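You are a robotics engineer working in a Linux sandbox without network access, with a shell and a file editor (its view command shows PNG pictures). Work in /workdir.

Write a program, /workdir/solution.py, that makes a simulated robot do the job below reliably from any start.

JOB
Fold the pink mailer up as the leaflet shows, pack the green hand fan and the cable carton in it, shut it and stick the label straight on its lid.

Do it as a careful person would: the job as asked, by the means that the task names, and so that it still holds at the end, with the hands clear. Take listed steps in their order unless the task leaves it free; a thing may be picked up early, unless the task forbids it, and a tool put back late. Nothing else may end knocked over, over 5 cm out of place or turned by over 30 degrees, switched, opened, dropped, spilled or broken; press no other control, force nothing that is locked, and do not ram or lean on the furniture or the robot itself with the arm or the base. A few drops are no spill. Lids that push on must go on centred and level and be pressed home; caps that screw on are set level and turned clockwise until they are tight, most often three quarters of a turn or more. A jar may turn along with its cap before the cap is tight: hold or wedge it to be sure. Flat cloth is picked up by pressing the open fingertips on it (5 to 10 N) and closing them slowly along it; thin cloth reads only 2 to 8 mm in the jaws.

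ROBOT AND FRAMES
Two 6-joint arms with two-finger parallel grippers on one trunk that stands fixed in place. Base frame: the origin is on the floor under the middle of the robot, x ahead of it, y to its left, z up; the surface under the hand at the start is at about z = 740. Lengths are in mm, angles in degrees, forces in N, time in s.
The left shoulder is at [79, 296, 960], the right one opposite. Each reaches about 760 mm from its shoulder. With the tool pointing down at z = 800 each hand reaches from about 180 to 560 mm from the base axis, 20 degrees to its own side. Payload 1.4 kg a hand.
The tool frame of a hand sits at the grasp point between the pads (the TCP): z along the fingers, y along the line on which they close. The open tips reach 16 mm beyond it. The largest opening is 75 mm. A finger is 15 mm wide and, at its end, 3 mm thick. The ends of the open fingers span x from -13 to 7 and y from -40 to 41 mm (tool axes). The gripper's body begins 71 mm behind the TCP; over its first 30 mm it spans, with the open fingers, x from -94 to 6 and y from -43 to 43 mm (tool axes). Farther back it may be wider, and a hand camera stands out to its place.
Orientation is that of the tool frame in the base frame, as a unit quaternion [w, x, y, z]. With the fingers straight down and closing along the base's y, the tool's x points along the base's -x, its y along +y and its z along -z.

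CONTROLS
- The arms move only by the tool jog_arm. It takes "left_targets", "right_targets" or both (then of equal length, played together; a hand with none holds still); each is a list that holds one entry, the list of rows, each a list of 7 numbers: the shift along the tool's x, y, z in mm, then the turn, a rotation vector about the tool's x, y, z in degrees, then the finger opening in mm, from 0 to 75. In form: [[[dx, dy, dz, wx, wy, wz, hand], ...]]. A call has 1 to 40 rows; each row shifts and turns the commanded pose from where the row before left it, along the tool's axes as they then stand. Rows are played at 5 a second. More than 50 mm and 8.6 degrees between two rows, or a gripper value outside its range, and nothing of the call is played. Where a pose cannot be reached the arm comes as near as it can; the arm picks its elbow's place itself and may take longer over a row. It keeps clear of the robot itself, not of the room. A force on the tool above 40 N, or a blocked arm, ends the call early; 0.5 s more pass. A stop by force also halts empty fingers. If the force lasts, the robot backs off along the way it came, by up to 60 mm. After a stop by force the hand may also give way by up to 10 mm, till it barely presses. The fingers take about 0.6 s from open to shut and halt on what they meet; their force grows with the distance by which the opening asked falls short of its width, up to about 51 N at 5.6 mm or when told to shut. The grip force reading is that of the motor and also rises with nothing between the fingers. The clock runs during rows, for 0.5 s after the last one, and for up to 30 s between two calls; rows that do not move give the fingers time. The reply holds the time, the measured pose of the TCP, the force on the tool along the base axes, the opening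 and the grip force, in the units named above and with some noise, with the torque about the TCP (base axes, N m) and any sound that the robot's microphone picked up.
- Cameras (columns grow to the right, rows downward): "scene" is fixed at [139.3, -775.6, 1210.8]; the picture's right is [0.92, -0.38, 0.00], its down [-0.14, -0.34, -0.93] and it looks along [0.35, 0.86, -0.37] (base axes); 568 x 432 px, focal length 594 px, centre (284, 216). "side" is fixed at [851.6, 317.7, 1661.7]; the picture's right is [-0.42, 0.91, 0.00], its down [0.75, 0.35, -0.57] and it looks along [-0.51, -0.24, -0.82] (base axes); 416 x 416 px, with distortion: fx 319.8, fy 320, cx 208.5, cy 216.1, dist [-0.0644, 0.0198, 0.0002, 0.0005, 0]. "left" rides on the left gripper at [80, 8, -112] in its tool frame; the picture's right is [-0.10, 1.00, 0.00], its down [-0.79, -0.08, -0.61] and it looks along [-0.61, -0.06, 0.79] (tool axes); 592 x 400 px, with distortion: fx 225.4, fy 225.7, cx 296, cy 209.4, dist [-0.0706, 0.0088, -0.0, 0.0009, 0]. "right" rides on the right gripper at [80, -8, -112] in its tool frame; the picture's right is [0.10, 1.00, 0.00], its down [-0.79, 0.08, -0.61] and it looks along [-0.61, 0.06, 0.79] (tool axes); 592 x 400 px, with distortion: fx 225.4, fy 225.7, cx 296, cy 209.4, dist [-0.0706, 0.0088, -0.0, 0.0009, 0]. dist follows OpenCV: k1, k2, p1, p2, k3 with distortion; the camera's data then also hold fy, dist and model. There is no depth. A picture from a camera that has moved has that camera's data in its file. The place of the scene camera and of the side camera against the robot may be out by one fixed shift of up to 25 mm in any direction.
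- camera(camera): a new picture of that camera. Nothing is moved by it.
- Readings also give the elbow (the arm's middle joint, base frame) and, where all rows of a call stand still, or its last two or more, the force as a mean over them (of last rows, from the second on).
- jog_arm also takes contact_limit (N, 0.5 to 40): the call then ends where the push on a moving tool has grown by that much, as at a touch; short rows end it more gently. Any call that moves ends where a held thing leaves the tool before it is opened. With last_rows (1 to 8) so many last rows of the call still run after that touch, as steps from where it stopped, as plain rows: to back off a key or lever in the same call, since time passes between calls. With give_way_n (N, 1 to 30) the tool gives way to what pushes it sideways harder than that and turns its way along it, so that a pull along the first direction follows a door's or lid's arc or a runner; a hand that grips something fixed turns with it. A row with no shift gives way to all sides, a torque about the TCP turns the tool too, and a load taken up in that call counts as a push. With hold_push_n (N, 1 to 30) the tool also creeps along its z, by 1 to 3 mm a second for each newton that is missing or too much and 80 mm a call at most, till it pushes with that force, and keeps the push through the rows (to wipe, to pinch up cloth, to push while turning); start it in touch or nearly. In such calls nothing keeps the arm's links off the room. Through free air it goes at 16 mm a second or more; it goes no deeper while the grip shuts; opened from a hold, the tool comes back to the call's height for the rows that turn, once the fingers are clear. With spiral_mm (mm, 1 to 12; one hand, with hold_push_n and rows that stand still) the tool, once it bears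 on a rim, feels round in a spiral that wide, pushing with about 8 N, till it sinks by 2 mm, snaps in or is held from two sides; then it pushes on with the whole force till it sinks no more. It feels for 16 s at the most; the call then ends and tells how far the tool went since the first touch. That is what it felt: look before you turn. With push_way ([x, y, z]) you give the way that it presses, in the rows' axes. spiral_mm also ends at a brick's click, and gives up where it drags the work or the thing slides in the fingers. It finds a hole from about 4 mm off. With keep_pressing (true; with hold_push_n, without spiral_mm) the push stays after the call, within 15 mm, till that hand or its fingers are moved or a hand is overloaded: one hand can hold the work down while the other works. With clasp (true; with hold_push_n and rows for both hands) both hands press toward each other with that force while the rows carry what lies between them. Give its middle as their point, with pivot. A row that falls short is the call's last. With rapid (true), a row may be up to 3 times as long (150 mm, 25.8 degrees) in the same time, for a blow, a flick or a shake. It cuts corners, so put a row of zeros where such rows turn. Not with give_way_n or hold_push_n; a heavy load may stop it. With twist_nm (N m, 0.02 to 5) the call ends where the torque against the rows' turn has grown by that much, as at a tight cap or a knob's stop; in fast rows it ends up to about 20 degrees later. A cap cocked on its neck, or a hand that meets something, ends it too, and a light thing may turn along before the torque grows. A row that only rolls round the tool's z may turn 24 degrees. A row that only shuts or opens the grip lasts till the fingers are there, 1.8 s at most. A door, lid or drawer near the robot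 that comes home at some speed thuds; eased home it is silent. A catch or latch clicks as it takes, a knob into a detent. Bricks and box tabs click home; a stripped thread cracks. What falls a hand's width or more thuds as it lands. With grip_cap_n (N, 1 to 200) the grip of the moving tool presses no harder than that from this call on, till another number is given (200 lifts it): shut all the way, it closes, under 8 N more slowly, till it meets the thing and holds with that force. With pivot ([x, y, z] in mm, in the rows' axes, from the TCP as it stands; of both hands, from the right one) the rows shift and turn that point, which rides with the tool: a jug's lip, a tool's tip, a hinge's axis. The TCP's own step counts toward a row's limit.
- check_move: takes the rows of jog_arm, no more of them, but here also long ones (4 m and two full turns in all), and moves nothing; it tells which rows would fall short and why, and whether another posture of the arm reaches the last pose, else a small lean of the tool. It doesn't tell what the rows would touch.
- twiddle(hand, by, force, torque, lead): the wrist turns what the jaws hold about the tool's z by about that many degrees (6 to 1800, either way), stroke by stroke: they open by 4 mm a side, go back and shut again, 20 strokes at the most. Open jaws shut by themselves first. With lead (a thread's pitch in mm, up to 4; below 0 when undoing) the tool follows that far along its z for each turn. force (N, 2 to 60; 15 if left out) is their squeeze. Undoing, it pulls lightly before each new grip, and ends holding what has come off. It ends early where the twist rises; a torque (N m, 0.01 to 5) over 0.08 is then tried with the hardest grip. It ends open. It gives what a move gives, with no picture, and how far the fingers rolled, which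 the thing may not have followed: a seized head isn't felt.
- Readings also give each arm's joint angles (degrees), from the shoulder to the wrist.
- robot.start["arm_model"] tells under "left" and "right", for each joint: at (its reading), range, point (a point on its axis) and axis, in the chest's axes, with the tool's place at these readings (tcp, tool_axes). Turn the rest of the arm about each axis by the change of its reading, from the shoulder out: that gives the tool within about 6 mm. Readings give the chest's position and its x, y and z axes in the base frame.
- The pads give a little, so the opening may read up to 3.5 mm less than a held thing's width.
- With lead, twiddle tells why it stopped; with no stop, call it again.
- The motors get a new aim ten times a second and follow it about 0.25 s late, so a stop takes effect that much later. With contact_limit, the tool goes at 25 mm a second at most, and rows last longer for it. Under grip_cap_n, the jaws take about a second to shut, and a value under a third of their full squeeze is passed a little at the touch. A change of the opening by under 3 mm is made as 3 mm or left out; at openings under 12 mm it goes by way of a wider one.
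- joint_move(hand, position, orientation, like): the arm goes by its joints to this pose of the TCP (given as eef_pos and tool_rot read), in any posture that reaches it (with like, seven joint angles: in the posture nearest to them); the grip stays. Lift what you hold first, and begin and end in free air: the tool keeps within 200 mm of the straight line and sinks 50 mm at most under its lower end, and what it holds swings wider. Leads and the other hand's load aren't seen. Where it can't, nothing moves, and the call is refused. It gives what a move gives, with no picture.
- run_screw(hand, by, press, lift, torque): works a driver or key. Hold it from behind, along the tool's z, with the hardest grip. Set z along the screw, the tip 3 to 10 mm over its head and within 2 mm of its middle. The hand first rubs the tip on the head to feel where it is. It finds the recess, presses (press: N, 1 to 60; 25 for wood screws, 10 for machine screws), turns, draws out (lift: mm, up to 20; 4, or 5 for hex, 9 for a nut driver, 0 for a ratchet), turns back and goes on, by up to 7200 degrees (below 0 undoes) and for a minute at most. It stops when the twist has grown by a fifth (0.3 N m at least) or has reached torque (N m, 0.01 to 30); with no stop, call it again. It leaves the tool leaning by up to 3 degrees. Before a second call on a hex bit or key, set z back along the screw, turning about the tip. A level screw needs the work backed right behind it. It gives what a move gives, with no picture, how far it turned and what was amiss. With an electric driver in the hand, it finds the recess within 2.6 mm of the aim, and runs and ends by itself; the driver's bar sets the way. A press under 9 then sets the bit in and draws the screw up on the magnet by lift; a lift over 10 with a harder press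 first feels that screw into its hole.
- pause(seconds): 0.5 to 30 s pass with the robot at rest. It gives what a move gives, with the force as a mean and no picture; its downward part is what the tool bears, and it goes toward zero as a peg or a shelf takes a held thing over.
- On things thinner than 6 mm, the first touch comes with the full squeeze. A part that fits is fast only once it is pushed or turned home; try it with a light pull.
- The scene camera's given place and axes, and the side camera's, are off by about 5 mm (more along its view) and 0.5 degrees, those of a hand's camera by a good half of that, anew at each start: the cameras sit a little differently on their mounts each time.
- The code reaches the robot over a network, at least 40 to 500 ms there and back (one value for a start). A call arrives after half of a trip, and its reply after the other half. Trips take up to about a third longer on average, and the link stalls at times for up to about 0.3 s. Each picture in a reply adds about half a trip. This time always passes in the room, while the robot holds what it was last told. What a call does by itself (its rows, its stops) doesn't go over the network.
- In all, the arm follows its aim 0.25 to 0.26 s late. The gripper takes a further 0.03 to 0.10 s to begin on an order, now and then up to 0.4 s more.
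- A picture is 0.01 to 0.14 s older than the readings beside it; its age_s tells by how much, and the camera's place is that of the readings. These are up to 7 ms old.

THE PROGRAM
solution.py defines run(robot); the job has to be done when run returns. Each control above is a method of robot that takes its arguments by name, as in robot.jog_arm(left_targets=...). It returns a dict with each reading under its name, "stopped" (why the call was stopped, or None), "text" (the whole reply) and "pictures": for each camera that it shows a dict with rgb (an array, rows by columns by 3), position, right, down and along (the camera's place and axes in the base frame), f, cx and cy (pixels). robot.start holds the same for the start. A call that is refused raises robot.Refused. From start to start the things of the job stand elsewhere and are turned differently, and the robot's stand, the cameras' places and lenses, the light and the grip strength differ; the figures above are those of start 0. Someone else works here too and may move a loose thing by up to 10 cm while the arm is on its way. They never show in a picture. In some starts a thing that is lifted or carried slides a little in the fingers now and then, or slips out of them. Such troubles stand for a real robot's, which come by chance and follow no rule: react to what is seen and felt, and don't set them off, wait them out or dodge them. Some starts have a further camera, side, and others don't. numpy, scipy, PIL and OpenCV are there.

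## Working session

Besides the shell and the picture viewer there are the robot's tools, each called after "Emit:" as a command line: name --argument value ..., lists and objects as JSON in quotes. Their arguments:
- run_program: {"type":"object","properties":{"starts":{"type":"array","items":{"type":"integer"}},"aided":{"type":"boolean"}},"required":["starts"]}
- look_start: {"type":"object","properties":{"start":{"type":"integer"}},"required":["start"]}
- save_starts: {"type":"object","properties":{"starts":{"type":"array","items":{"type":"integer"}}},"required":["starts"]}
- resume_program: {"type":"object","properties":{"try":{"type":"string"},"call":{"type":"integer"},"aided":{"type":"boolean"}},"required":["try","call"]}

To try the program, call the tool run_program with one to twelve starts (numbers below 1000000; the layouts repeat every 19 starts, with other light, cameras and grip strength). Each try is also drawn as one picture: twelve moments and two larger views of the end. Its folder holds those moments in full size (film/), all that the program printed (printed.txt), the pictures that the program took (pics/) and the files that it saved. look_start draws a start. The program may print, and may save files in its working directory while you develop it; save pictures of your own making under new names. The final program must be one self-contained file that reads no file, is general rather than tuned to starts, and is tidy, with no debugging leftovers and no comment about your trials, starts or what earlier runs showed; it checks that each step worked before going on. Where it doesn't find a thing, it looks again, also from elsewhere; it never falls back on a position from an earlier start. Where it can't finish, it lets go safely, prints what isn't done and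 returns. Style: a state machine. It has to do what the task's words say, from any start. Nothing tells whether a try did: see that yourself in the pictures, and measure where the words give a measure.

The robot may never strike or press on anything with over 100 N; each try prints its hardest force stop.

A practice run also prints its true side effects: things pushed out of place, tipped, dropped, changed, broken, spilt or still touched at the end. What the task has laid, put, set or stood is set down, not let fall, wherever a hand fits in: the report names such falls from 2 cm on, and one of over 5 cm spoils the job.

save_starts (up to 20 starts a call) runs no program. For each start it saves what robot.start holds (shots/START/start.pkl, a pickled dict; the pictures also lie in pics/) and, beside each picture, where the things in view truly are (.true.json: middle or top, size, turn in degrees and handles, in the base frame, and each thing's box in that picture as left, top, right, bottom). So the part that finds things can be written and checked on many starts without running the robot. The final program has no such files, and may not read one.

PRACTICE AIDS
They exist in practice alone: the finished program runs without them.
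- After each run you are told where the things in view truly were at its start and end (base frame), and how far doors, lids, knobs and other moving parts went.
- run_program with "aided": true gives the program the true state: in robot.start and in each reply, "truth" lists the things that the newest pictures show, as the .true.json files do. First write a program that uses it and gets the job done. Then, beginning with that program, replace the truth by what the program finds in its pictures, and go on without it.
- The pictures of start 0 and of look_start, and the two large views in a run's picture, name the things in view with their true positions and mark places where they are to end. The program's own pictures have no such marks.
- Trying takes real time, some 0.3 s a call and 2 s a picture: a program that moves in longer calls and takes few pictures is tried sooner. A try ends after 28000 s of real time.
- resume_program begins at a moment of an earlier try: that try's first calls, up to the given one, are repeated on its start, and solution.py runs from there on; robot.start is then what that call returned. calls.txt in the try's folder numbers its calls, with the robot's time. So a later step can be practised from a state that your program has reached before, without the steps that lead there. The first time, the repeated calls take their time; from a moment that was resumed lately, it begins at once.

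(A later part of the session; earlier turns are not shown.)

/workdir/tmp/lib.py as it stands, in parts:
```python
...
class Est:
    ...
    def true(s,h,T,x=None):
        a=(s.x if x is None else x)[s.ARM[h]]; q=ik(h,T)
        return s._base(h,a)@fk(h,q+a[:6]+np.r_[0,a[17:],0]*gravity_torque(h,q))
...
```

```bash
cd /workdir; cat tmp/plan.py tmp/shape.py tmp/dry.py tmp/view.py; for f in e10 e11 e12 e13; do echo "--- $f"; cat src/$f.py; done
```

```text
from shape import *
from view import scene,render,sheet
exec(open('/workdir/src/dev2.py').read())
def A_(**kw):
    a=dict.fromkeys(HINGES,0.)
    for k,v in kw.items():
        for n in HINGES:
            if n==k or n[:-1]==k: a[n]=v
    return a
def Bx(x=400,y=20,a=0): return T4(rot('z',a),(x,y,740))
def poly_dist(poly,p):
    a=poly[None]; e=np.roll(poly,-1,0)[None]-a; d=p[:,None]-a
    t=np.clip((d*e).sum(2)/(e*e).sum(2),0,1); return np.linalg.norm(d-t[...,None]*e,axis=2).min(1)*~inside(poly,p)
def panel_clear(parts,B,ang,skip=()):
    ks=[k for k in parts if k not in('upper','fore')]; P=np.vstack([parts[k] for k in ks]); ib=np.repeat(np.arange(len(ks)),[len(parts[k]) for k in ks])
    Tp=panel_poses(B,ang); best=(40,'','')
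    for n in NAMES:
        Q=app(inv(Tp[n]),P); po=PANELS[n]['poly']; m=(np.abs(Q[:,2]-1.5)<best[0]+2)&(Q[:,:2]>po.min(0)-best[0]).all(1)&(Q[:,:2]<po.max(0)+best[0]).all(1)
        for j,k in enumerate(ks):
            if any(n==s or (isinstance(s,tuple) and n==s[0] and k.startswith(s[1])) for s in skip): m&=ib!=j
        if m.any():
            d=np.hypot(poly_dist(po,Q[m,:2]),np.maximum(np.abs(Q[m,2]-1.5)-1.5,0)); i=d.argmin()
            if d[i]<best[0]: best=(d[i],ks[ib[m][i]],n)
    return best
def check(h,U,g,B,ang,skip=(),panels=True):
    T=B@U; q=ik(h,T); out={'lim':(margin(q),'q%d'%np.minimum(q-LIM[:,0],LIM[:,1]-q).argmin())}
    if out['lim'][0]<0: return out
    P=arm_parts(h,q,g)
    out['table']=min((V[:,2].min()-740,k) for k,V in P.items() if k[-1]!='0')
    out['plate']=min((box_dist(V,(-200,-450,870),(150,450,920)).min(),k) for k,V in P.items() if k!='upper')
    if panels: out['card']=panel_clear(P,B,ang,skip)
    return out
def worst(o): k=min(o,key=lambda k:o[k][0]); return o[k][0],k,o[k][1:]
def pinch_(panel,ang,pt,az,flip):
    "TCP at pt of the flat panel, tail toward azimuth az in its plane"
    z=-np.array([cosd(az),sind(az),0]); y=np.array([0,0,flip]); return panel_poses(np.eye(4),ang)[panel]@T4(np.c_[np.cross(y,z),y,z],[*pt,1.5])
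def draw(states,views,B=None,cols=None,**kw):
    B=Bx() if B is None else B; ims=[]
    for v in views:
        for ang,hands in states: ims.append(render(scene(B,ang,{h:(ik(h,B@U),g,B@U) for h,(U,g) in hands.items()}),B,*v,**kw))
    sheet(ims,cols or len(states))
from lib import *
from scipy.spatial import cKDTree, ConvexHull
def hullpts(V,step):
    V=np.array(V,float); h=ConvexHull(V); out=[]
    for s in h.simplices:
        a,b,c=V[s]; n=int(np.ceil(max(np.linalg.norm(b-a),np.linalg.norm(c-a),np.linalg.norm(c-b))/step))
        out+=[a+(b-a)*i/n+(c-a)*j/n for i in range(n+1) for j in range(n+1-i)]
    out=np.array(out); _,k=np.unique(np.round(out/step*1.2),axis=0,return_index=True); return np.r_[V,out[k]]
def boxv(x,y,z): return [(a,b,c) for a in x for b in y for c in z]
def cyl(p,q,r,n=12):
    p,q=np.array(p,float),np.array(q,float); d=(q-p)/np.linalg.norm(q-p); u=np.cross(d,[.3,.5,.81]); u/=np.linalg.norm(u); v=np.cross(d,u)
    return [e+r*(np.cos(a)*u+np.sin(a)*v) for e in (p,q) for a in np.arange(n)*2*np.pi/n]
FING=[boxv((-8,7),(0,3),(16,))+boxv((-33,7),(0,6.6),(-14,)), boxv((-33,7),(0,6.6),(-14,))+boxv((-68,7),(0,18),(-42,)), boxv((-68,7),(0,18),(-42,))+boxv((-95,7),(0,25),(-52,-60))]
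PARTS={'rail':(5,boxv((-95,7),(-46,46),(-57,-82))),'barrel':(5,cyl((-44,0,-82),(-44,0,-195),29)),'boom':(5,boxv((-15,80),(-5,5),(-116,-126))),'cam':(5,[np.array(v)@rot('y',38)+[87,0,-121] for v in boxv((-12,12),(-20,20),(-12,12))]),
 'yawm':(3,cyl((-35,0,74.4),(-97,0,74.4),30)),'pitch':(3,cyl((0,-35,0),(0,35,0),32)+boxv((-60,-30),(-25,25),(60,))),'fore':(2,cyl((-60,0,40),(-60,0,215),36)),'upper':(1,cyl((0,0,0),(0,0,264),42))}
PP={k:hullpts(v,7) for k,(j,v) in PARTS.items()}; FP=[hullpts(v,3.5) for v in FING]
def arm_parts(h,q,w,T=None,verts=False):
    ch,Tq=chain(h,q); D=np.eye(4) if T is None else T@inv(Tq); out={}
    for k,(j,v) in PARTS.items(): out[k]=app(D@(Tq if j==5 else T4(ch[j][2],ch[j][0])),v if verts else PP[k])
    for s in (1,-1):
        for i in range(3): out[f'f{"+" if s>0 else "-"}{i}']=app(D@Tq,(np.array(FING[i] if verts else FP[i])+[0,w/2,0])*[1,s,1])
    return out
def box_dist(P,lo,hi):
    d=np.maximum(np.array(lo)-P,P-np.array(hi)); return np.linalg.norm(np.maximum(d,0),axis=1)+np.minimum(d.max(1),0)
def pair_dist(A,B):
    kb=list(B); t=cKDTree(np.vstack([B[k] for k in kb])); ib=np.repeat(np.arange(len(kb)),[len(B[k]) for k in kb]); best=(1e9,'','')
    for k,P in A.items():
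        d,i=t.query(P,distance_upper_bound=120); j=d.argmin()
        if d[j]<best[0]: best=(d[j],k,kb[ib[i[j]]])
    return best
import sys,pickle,numpy as np,os
os.chdir('/workdir/tmp'); sys.path.insert(0,'.')
from shape import arm_parts,pair_dist,box_dist
g={}; exec(open('/workdir/solution.py').read(),g); ik=g['ik']; worst={}
class Fake:
    def __init__(s): s.start=pickle.load(open('/workdir/shots/2/start.pkl','rb')); s.k=0
    def watch_row(s,b,tag): pass
    def __getattr__(s,k): return lambda **kw:dict(s.start,stopped=None,text='time: 0')
play=g['Bot'].play
def play2(s,paths,tag='',**kw):
    n=max(map(len,paths.values())); w=worst.setdefault(tag,dict(lim=(99,),hand=(999,),plate=(999,),table=(999,)))
    for i in sorted({*range(0,n,3),n-1}):
        st={h:paths[h][i] if h in paths else (s.T[h],s.g[h]) for h in g['H']}
        A={h:arm_parts(h,ik(h,T),gg,s.E.true(h,T)) for h,(T,gg) in st.items()}
        w['hand']=min(w['hand'],pair_dist(A['left'],A['right']))
        for h in paths:
            q=ik(h,st[h][0]); w['lim']=min(w['lim'],(g['margin'](q),h[0],str(q.round())))
            w['plate']=min(w['plate'],*[(box_dist(P,(-200,-450,870),(150,450,920)).min(),h[0],k) for k,P in A[h].items() if k!='upper'])
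            w['table']=min(w['table'],*[(P[:,2].min()-740,h[0],k) for k,P in A[h].items() if k[-1]!='0'])
    return play(s,paths,tag=tag,**kw)
g['Bot'].play=play2; g['Bot'].look=lambda s,*a,**k:None; g['Bot'].save=lambda s:None
g['print']=lambda *a,**k:None
try: g['run'](Fake()); print('dry ok')
finally:
    for t,w in worst.items():
        bad=[f"{k} {v[0]:.0f} {' '.join(v[1:])}" for k,v in w.items() if v[0]<dict(lim=4,hand=15,plate=12,table=4)[k]]
        if bad: print(repr(t),'; '.join(bad))
from shape import *
import sys
def faces_of(V):
    V=np.array(V,float); h=ConvexHull(V); return [V[s] for s in h.simplices]
def scene(B,ang,hands,extra=()):
    F=[]; Tp=panel_poses(B,ang)
    for n in NAMES:
        P=app(Tp[n],np.c_[PANELS[n]['poly'],np.full(len(PANELS[n]['poly']),1.5)]); F.append((P,(170,160,245),True))
    for h,(q,w,T) in hands.items():
        for k,V in arm_parts(h,q,w,T,True).items():
            if k!='upper': F+=[(f,(200,120,60) if h=='left' else (70,170,70),False) for f in faces_of(V)]
    for V in [boxv((50,150),(-450,450),(870,920)),*extra]: F+=[(f,(110,110,110),False) for f in faces_of(V)]
    return F
def render(F,B,az,el,c=(0,0,70),size=(400,330),sc=.75):
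    d=-np.array([np.cos(np.radians(el))*np.cos(np.radians(az)),np.cos(np.radians(el))*np.sin(np.radians(az)),np.sin(np.radians(el))]); r=np.cross(d,[0,0,1]); r/=np.linalg.norm(r); R=np.c_[r,np.cross(d,r),d]
    W,Hh=size; im=np.full((Hh,W,3),235,np.uint8); Z=np.full((Hh,W),1e9)
    for P,col,edge in F:
        Q=(app(inv(B),P)-c)@R*sc+[W/2,Hh/2,0]; n=np.cross(Q-Q.mean(0),np.roll(Q,-1,0)-Q.mean(0)).sum(0); n/=np.linalg.norm(n)+1e-9
        if Q[:,2].mean()<-230*sc and col==(110,110,110): continue
        lo=np.maximum(Q[:,:2].min(0).astype(int)-1,0); hi=np.minimum(Q[:,:2].max(0).astype(int)+2,size)
        if (hi<=lo).any(): continue
        m=np.zeros((hi-lo)[::-1],np.uint8); pts=np.int32((Q[:,:2]-lo)*16); cv2.fillPoly(m,[pts],1,shift=4)
        if edge: cv2.polylines(m,[pts],True,2,1,shift=4)
        x,y=np.meshgrid(np.arange(lo[0],hi[0]),np.arange(lo[1],hi[1])); z=np.clip(Q[0,2]-(n[0]*(x-Q[0,0])+n[1]*(y-Q[0,1]))/(n[2] if abs(n[2])>1e-3 else 1e-3),Q[:,2].min(),Q[:,2].max())-(m==2)*.8
        s=np.s_[lo[1]:hi[1],lo[0]:hi[0]]; k=(m>0)&(z<Z[s]); Z[s][k]=z[k]
        im[s][k]=np.array(col)*(.55+.45*abs(n@[.3,.5,.81])); im[s][k&(m==2)]=(40,20,90)
    return im
def sheet(ims,cols,f='/workdir/tmp/a.png'):
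    ims=list(ims)
    while len(ims)%cols: ims.append(ims[0]*0)
    cv2.imwrite(f,np.vstack([np.hstack(ims[i:i+cols]) for i in range(0,len(ims),cols)]))
if __name__=='__main__':
    import glob
    L=pickle.load(open(glob.glob(f'/workdir/runs/{sys.argv[1]}*')[0]+'/log.pkl','rb')); ns=[int(a) for a in sys.argv[2].split(',')]
    views=eval(sys.argv[3]); kw=eval('dict(%s)'%sys.argv[4]) if len(sys.argv)>4 else {}; E=Est(); ims=[]
    for v in views:
        for n in ns:
            l=[l for l in L if l['n']==n][-1]; E.x=l['x']; hands={}
            for h in H: T=readT(l['r'],h); hands[h]=(ik(h,T),l['r'][h+'_width'],E.true(h,T))
            im=render(scene(E.box(),l.get('ang',E.angles()),hands),E.box(),*v,**kw); cv2.putText(im,f"{n} {l['tag']}",(4,14),0,.5,(0,0,0),1); ims.append(im)
    sheet(ims,len(ns))
--- e10
def run(robot):
    b=Bot(robot,('020',22))
    try:
        R=pinch('bearL',A(bearL=45),(0,0),72,-1)[:3,:3]; at=(0,20,16)
        b.go(left=[W((108,183,25),R,40,at),W((106,178,2),R,40,at)],tag='low',show='bearL',speed=15)
        b.go(left=[W((90,130,2),R,40,at),W((90,124,12),R,40,at)],tag='under',show='bearL',speed=10)
        P=lambda th,e:pinch('bearL',A(back=th,bearL=e),(95,146),72,-1)
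        U=P(0,45)
        b.go(left=[(U@T4(p=(0,-w/2+1.5,0)),w) for w in (30,20,10)]+[(U,0)]*3,tag='pinch',show='bearL back')
        b.pic('scene')
        for th,e in ((15,45),(30,45),(45,45),(60,45),(70,45)):
            b.go(left=[(P(th,e),0)],speed=12,turn=5,tag=f'{th},{e}',show='back lid bearL box')
        b.pic('scene')
        for th,e in ((50,45),(35,40)):
            b.go(left=[(P(th,e),0)],speed=12,turn=5,tag=f'{th},{e}',show='back lid bearL box')
        b.go(left=[(P(35,40),40)]*3+[(P(35,40)@T4(p=(0,0,-60)),40)],speed=12,tag='off',show='back lid tuck wingL bearL box')
        b.pic('scene'); b.pic('side')
    finally: b.save()
--- e11
def run(robot):
    b=Bot(robot,('023',42))
    try:
        P=lambda th,la,e:pinch('wingL',A(back=th,lid=la,wingL=e),(203,144),80,-1)
        for th,la,e in ((35,-10,30),(45,-20,35),(55,-35,38),(65,-50,40),(50,-10,30)):
            b.go(left=[(P(th,la,e),0)],speed=12,turn=5,tag=f'{th},{la},{e}',show='back lid wingL box')
            print(b.last['left_wrist_torque'])
    finally: b.save()
--- e12
def run(robot):
    b=Bot(robot,('027',44))
    try:
        def P(th,Y=86,off=0):
            R=lean(np.interp(th,[15,90],[102,88]),np.interp(th,[15,70,110,160],[62,58,45,20]),np.interp(th,[100,150],[180,110]))
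            Tw=panel_poses(np.eye(4),A(back=th))['back']; U=T4(R,app(Tw,[np.interp(th,[60,130],[247,200]),Y,0])-R@TIP)
            V=np.array([[x,y,z] for z,xs,t in ((16,(-8,7),3),(1,(-20,7),4.8),(-14,(-33,7),6.6)) for x in xs for y in (-t,t)])
            Q=app(inv(Tw)@U,V); U[:3,3]-=Tw[:3,2]*(Q[Q[:,1]<Y+18,2].max()+off); return U,0
        def th():
            t=b.truth(); B=T4(rot('z',b.tbox[3]),b.tbox[:3])
            if b.tbox and "bearR" in t: p=app(inv(B),t['bearR']['centre']); print('    back~%.0f'%np.degrees(np.arctan2(p[2],p[0]-61.5)))
        b.go(left=[P(16,190,5)],joint=True,tag='near')
        b.go(left=[P(14,86,8)],tag='under',speed=12,show='back lid wingL')
        for a in (40,60,90,110,125,140,155,170):
            b.go(left=[P(a,np.interp(a,[70,130],[86,60]))],speed=15,turn=5,tag=f'{a}',show='lid wingL bearL bearR outerL outerR box'); th()
        b.go(left=[P(a,np.interp(a,[70,130],[86,60])) for a in (140,110,80,60,40)]+[P(40,200)],speed=15,tag='off',show='back lid wingL bearL box'); th(); b.pic('scene')
    finally: b.save()
--- e13
def run(robot):
    b=Bot(robot,('028',56))
    try:
        unhold(b,'right'); R={h:lean(90*SIDE[h],10,110*SIDE[h]) for h in H}
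        b.go(left=[W((100,230,160),lean(90,40,180))],joint=True)
        b.go(**{h:[W((0,215*SIDE[h],30),R[h])] for h in H},joint=True,tag='over')
        for h in H: b.look(h,loose=4)
        b.go(**{h:[W((0,215*SIDE[h],2),R[h]),W((0,215*SIDE[h],3),R[h],F=(0,0,-4))] for h in H},speed=10,tag='press',show='box')
        for d in (25,60):
            b.go(**{h:[W((d,215*SIDE[h],3),R[h],F=(2,0,-4))] for h in H},speed=8,tag='drag',show='box')
        b.go(**{h:[W((60,215*SIDE[h],3),R[h]),W((60,215*SIDE[h],30),R[h])] for h in H},speed=10,tag='up',show='box')
        for h in H: b.look(h,loose=30,radii=(30,20,12,8,5,3,3)) if h=='left' and b.E.loosen(42,10,b.E.x[42]+b.tbox[0]-317) is None else b.look(h)
        print(b.E.x[42:48])
        hold(b,'right',(0,-175),lean(-90,30,180),22); b.pic('right')
        def P(th,Y=70,f=0):
            R=lean(np.interp(th,[75,110],[80,88]),np.interp(th,[75,110,150],[58,45,15]),np.interp(th,[100,150],[180,110]))
            Tw=panel_poses(np.eye(4),A(back=th))['back']; U=T4(R,app(Tw,[126,Y,0])-R@TIP)
            V=np.array([[x,y,z] for z,xs,t in ((16,(-8,7),3),(1,(-20,7),4.8),(-14,(-33,7),6.6)) for x in xs for y in (-t,t)])
            Q=app(inv(Tw)@U,V); U[:3,3]-=Tw[:3,2]*(Q[Q[:,1]<Y+18,2].max()); return U,0,(app(U,TIP),Tw[:3,2]*f)
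        b.go(left=[P(65,200)],joint=True,tag='near')
        b.go(left=[P(65,85),P(90,85,2),P(110,75,3),P(130,60,3)],speed=15,turn=5,tag='130',show='back lid box')
        for f in (3,8,14,20,28):
            b.go(left=[P(135+f*.7,60,f)],speed=8,turn=5,tag=f'F{f}',show='back lid bearL bearR box')
            p=b.where('left'); print('   ~%.0f'%np.degrees(np.arctan2(p[2]-3,p[0]-61.5)))
        b.go(left=[P(130,60),P(110,75),P(90,85),P(70,85),P(70,200)],speed=15,tag='off',show='back lid bearL bearR box'); b.pic('left')
    finally: b.save()
```

View /workdir/runs/029_start2/film.png

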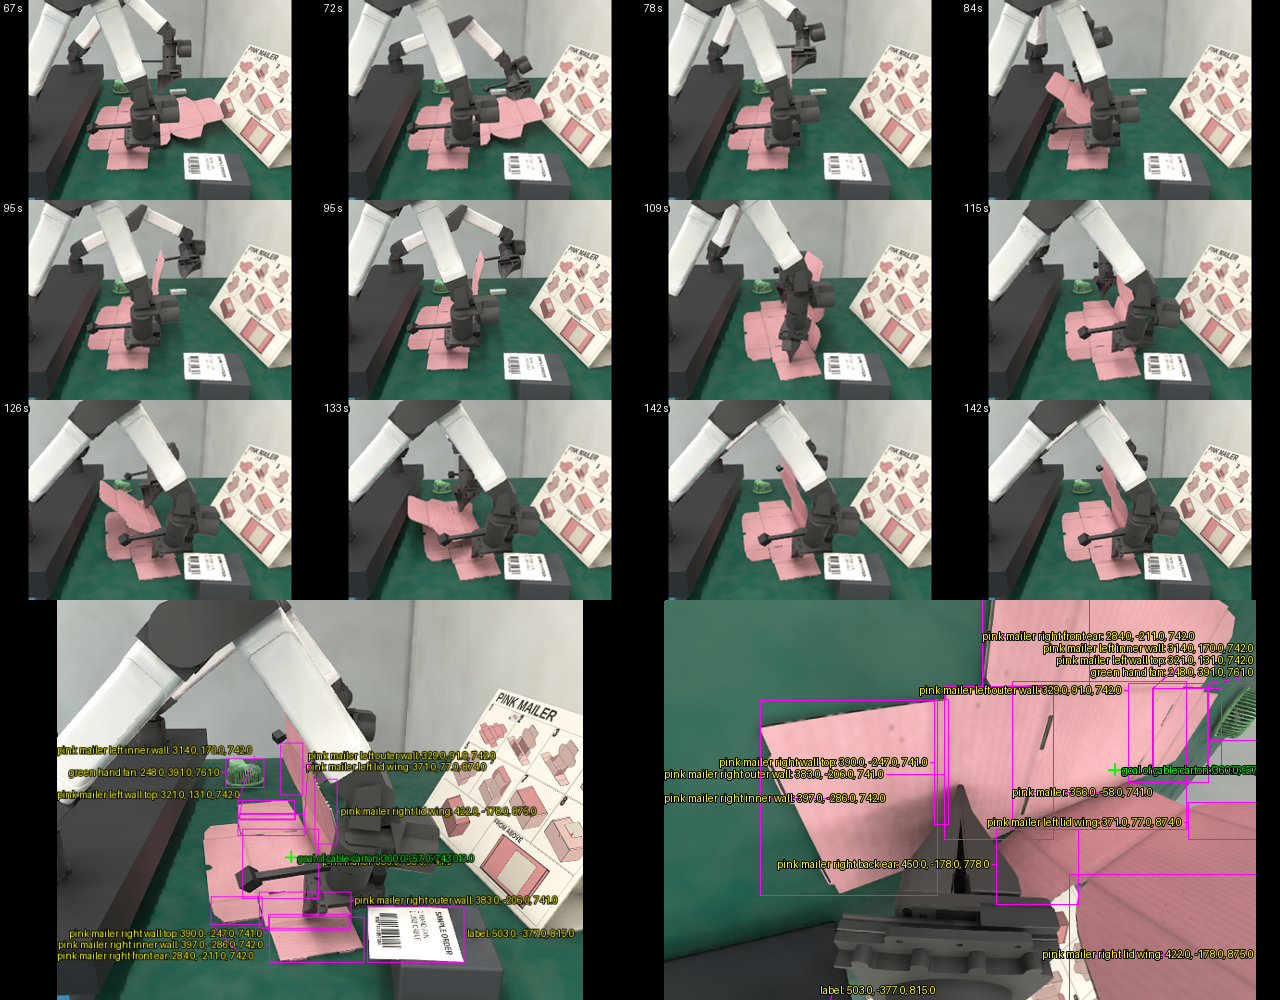

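View /workdir/start0/pics/000_scene.png

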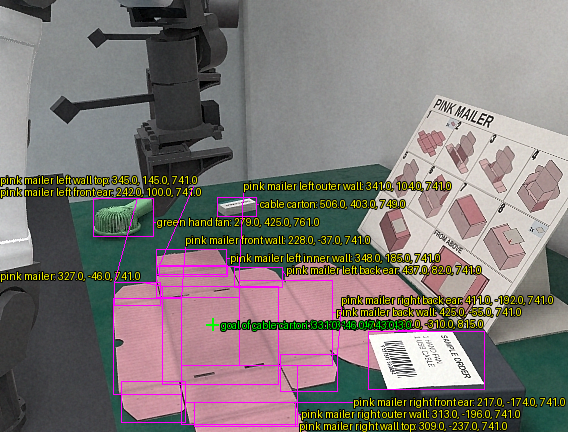

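View /workdir/tmp/tops.png

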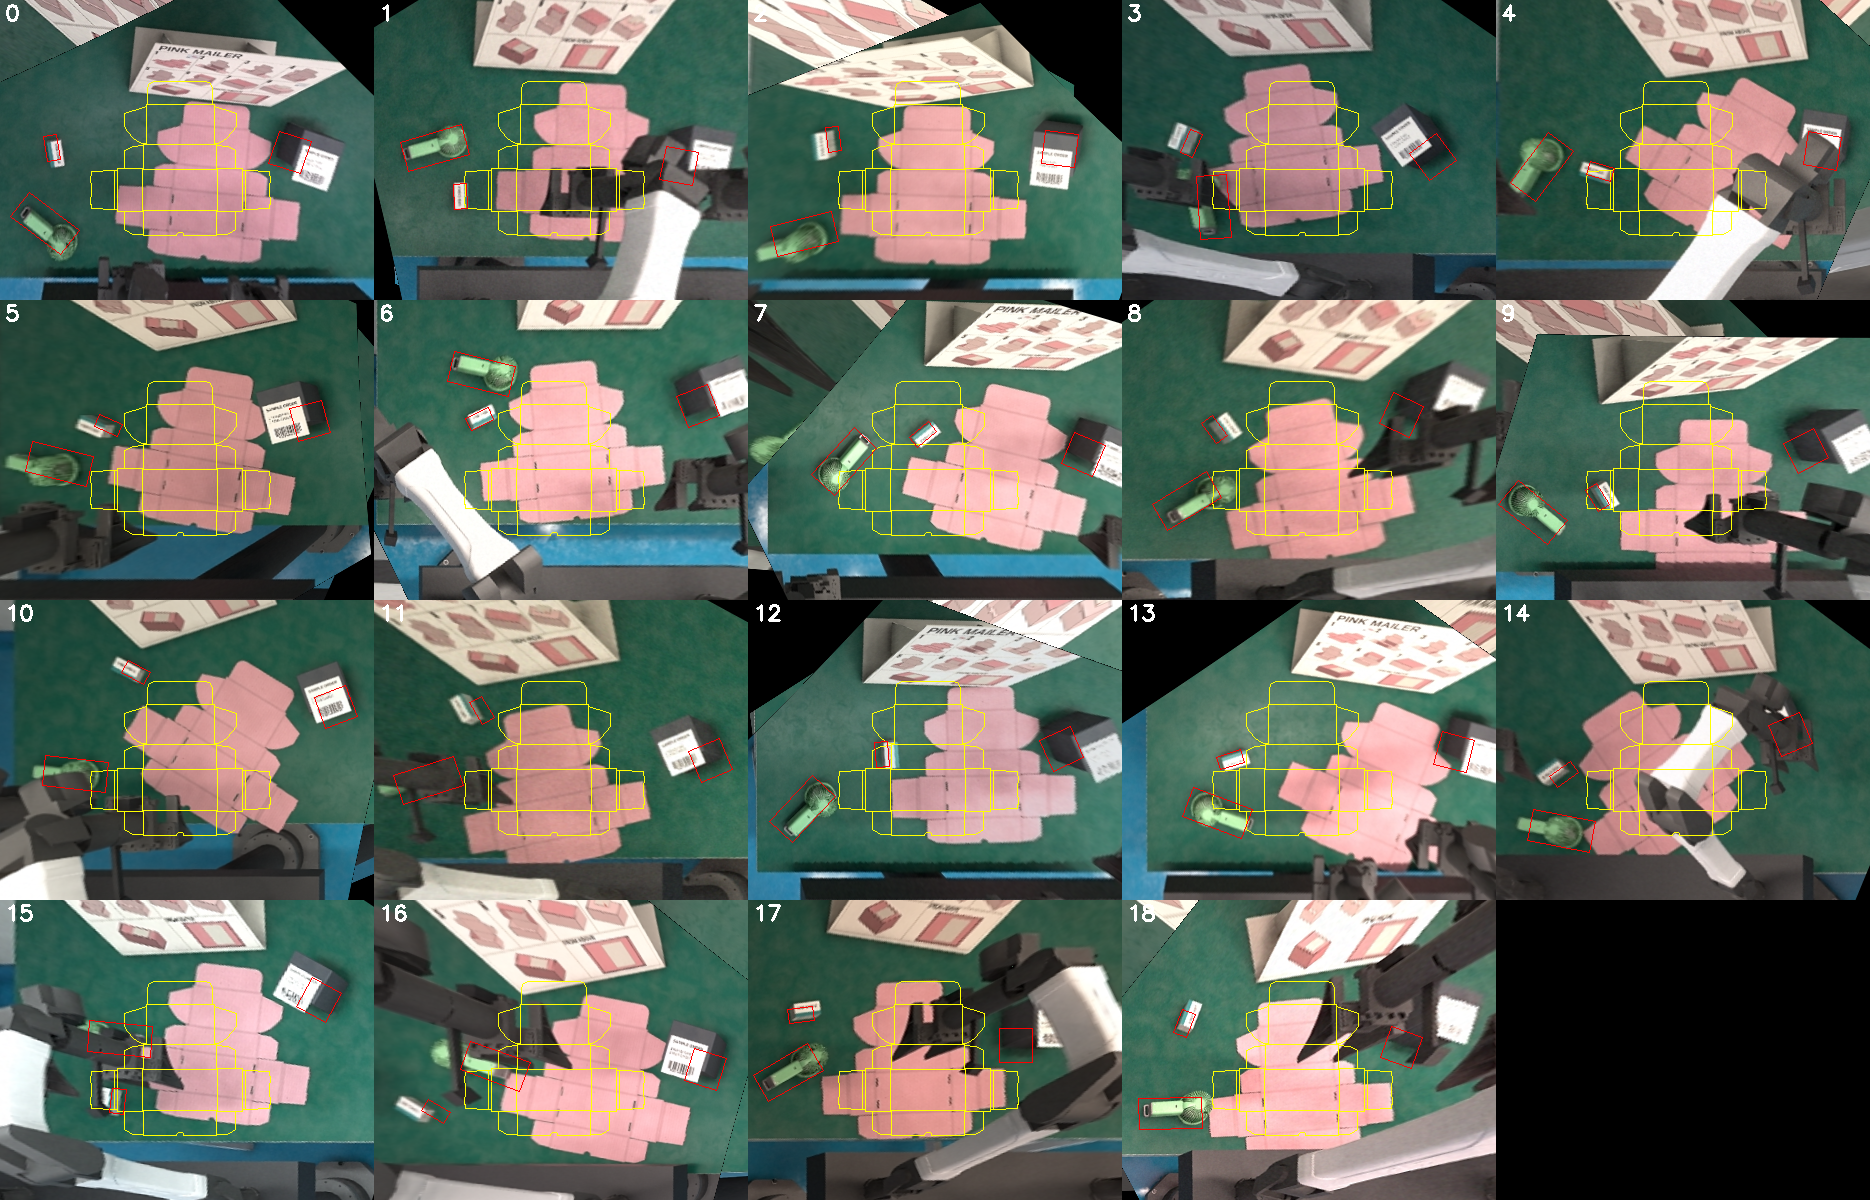

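```bash
cd /workdir; python3 - <<'E'
import json,glob,pickle
for s in range(19):
    T={}
    for f in glob.glob(f'shots/{s}/**/*.true.json',recursive=True):
        d=json.load(open(f)); d=d if isinstance(d,list) else d.get('things',d)
        for t in d: T[t['name']]=t
    if s==0:
        for k in T:
            if 'mailer ' not in k or 'tuck' in k: print(T[k])
    g=lambda k:[t for n,t in T.items() if n==k or (k in n and 'mailer' not in k)]
    o=[]
    for k in ('pink mailer','fan','carton','label'):
        t=g(k); t=[x for x in t if 'goal' not in x['name']]
        o.append('%s %s %s'%(k[-6:],[round(v) for v in t[0].get('centre',t[0].get('top'))[:2]],round(t[0]['yaw'])) if t else k+' -')
    print(s,*o,'side' in pickle.load(open(f'shots/{s}/start.pkl','rb'))['pictures'],sep=' | ')
E
```

```text
{'name': 'pink mailer', 'centre': [327.0, -46.0, 741.0], 'size': [226.0, 123.0, 3.0], 'yaw': -95.0, 'tilt': 0, 'foot_top_z': [740.0, 743.0], 'box': [69, 94, 215, 170]}
{'name': 'green hand fan', 'centre': [279.0, 425.0, 761.0], 'size': [92.0, 189.0, 42.0], 'yaw': 143.0, 'tilt': 4, 'foot_top_z': [733.0, 789.0], 'handles': [[301.0, 454.0, 756.0]], 'box': [371, 3, 481, 116]}
{'name': 'cable carton', 'centre': [506.0, 403.0, 749.0], 'size': [75.0, 40.0, 18.0], 'yaw': -171.0, 'tilt': 0, 'foot_top_z': [740.0, 758.0], 'box': [384, 181, 408, 219]}
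{'name': 'label', 'centre': [492.0, -310.0, 815.0], 'size': [100.0, 100.0, 0.0], 'yaw': -108.0, 'tilt': 0, 'foot_top_z': [814.0, 816.0], 'box': [32, 219, 87, 260]}
0 | mailer [327, -46] -95 | fan [279, 425] 143 | carton [506, 403] -171 | label [492, -310] -108 | True
1 | mailer [367, -78] -92 | fan [505, 377] -164 | carton [360, 300] 2 | label [452, -356] -101 | True
2 | mailer [318, -10] -92 | fan [248, 391] -166 | carton [532, 304] -173 | label [503, -377] -97 | True
3 | mailer [410, 41] -82 | fan [330, 285] -86 | carton [520, 351] -24 | label [479, -373] -54 | True
4 | mailer [395, -92] -120 | fan [449, 422] -127 | carton [436, 246] -107 | label [497, -419] -99 | True
5 | mailer [414, -67] -100 | fan [458, 382] 167 | carton [573, 234] 67 | label [588, -370] -75 | True
6 | mailer [430, -28] -84 | fan [728, 237] 166 | carton [593, 243] -65 | label [632, -412] -70 | True
7 | mailer [357, -175] -103 | fan [465, 271] 48 | carton [546, 35] 129 | label [486, -446] -113 | True
8 | mailer [316, 0] -79 | fan [347, 365] -149 | carton [561, 283] -143 | label [605, -279] -115 | True
9 | mailer [251, -68] -90 | fan [313, 449] -39 | carton [358, 255] -149 | label [498, -370] -63 | True
10 | mailer [442, -86] -122 | fan [428, 334] 174 | carton [733, 152] -118 | label [629, -447] -70 | True
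11 | mailer [301, -20] -79 | fan [408, 396] -162 | carton [619, 236] 30 | label [469, -449] -67 | True
12 | mailer [358, -121] -89 | fan [324, 396] -133 | carton [487, 158] 4 | label [503, -381] -66 | True
13 | mailer [306, -161] -113 | fan [311, 274] -21 | carton [471, 235] 108 | label [493, -437] -105 | True
14 | mailer [351, 18] -56 | fan [257, 363] 169 | carton [427, 356] 126 | label [546, -324] -67 | True
15 | mailer [427, -104] -97 | fan [533, 200] -5 | carton [346, 206] -7 | label [650, -397] -119 | True
16 | mailer [319, -138] -101 | fan [451, 196] -20 | carton [315, 374] -121 | label [441, -435] -107 | True
17 | mailer [369, 75] -88 | fan [432, 439] -150 | carton [605, 401] -83 | label [514, -243] -90 | True
18 | mailer [307, 45] -85 | fan [309, 414] -179 | carton [580, 373] 159 | label [508, -278] -109 | True
```

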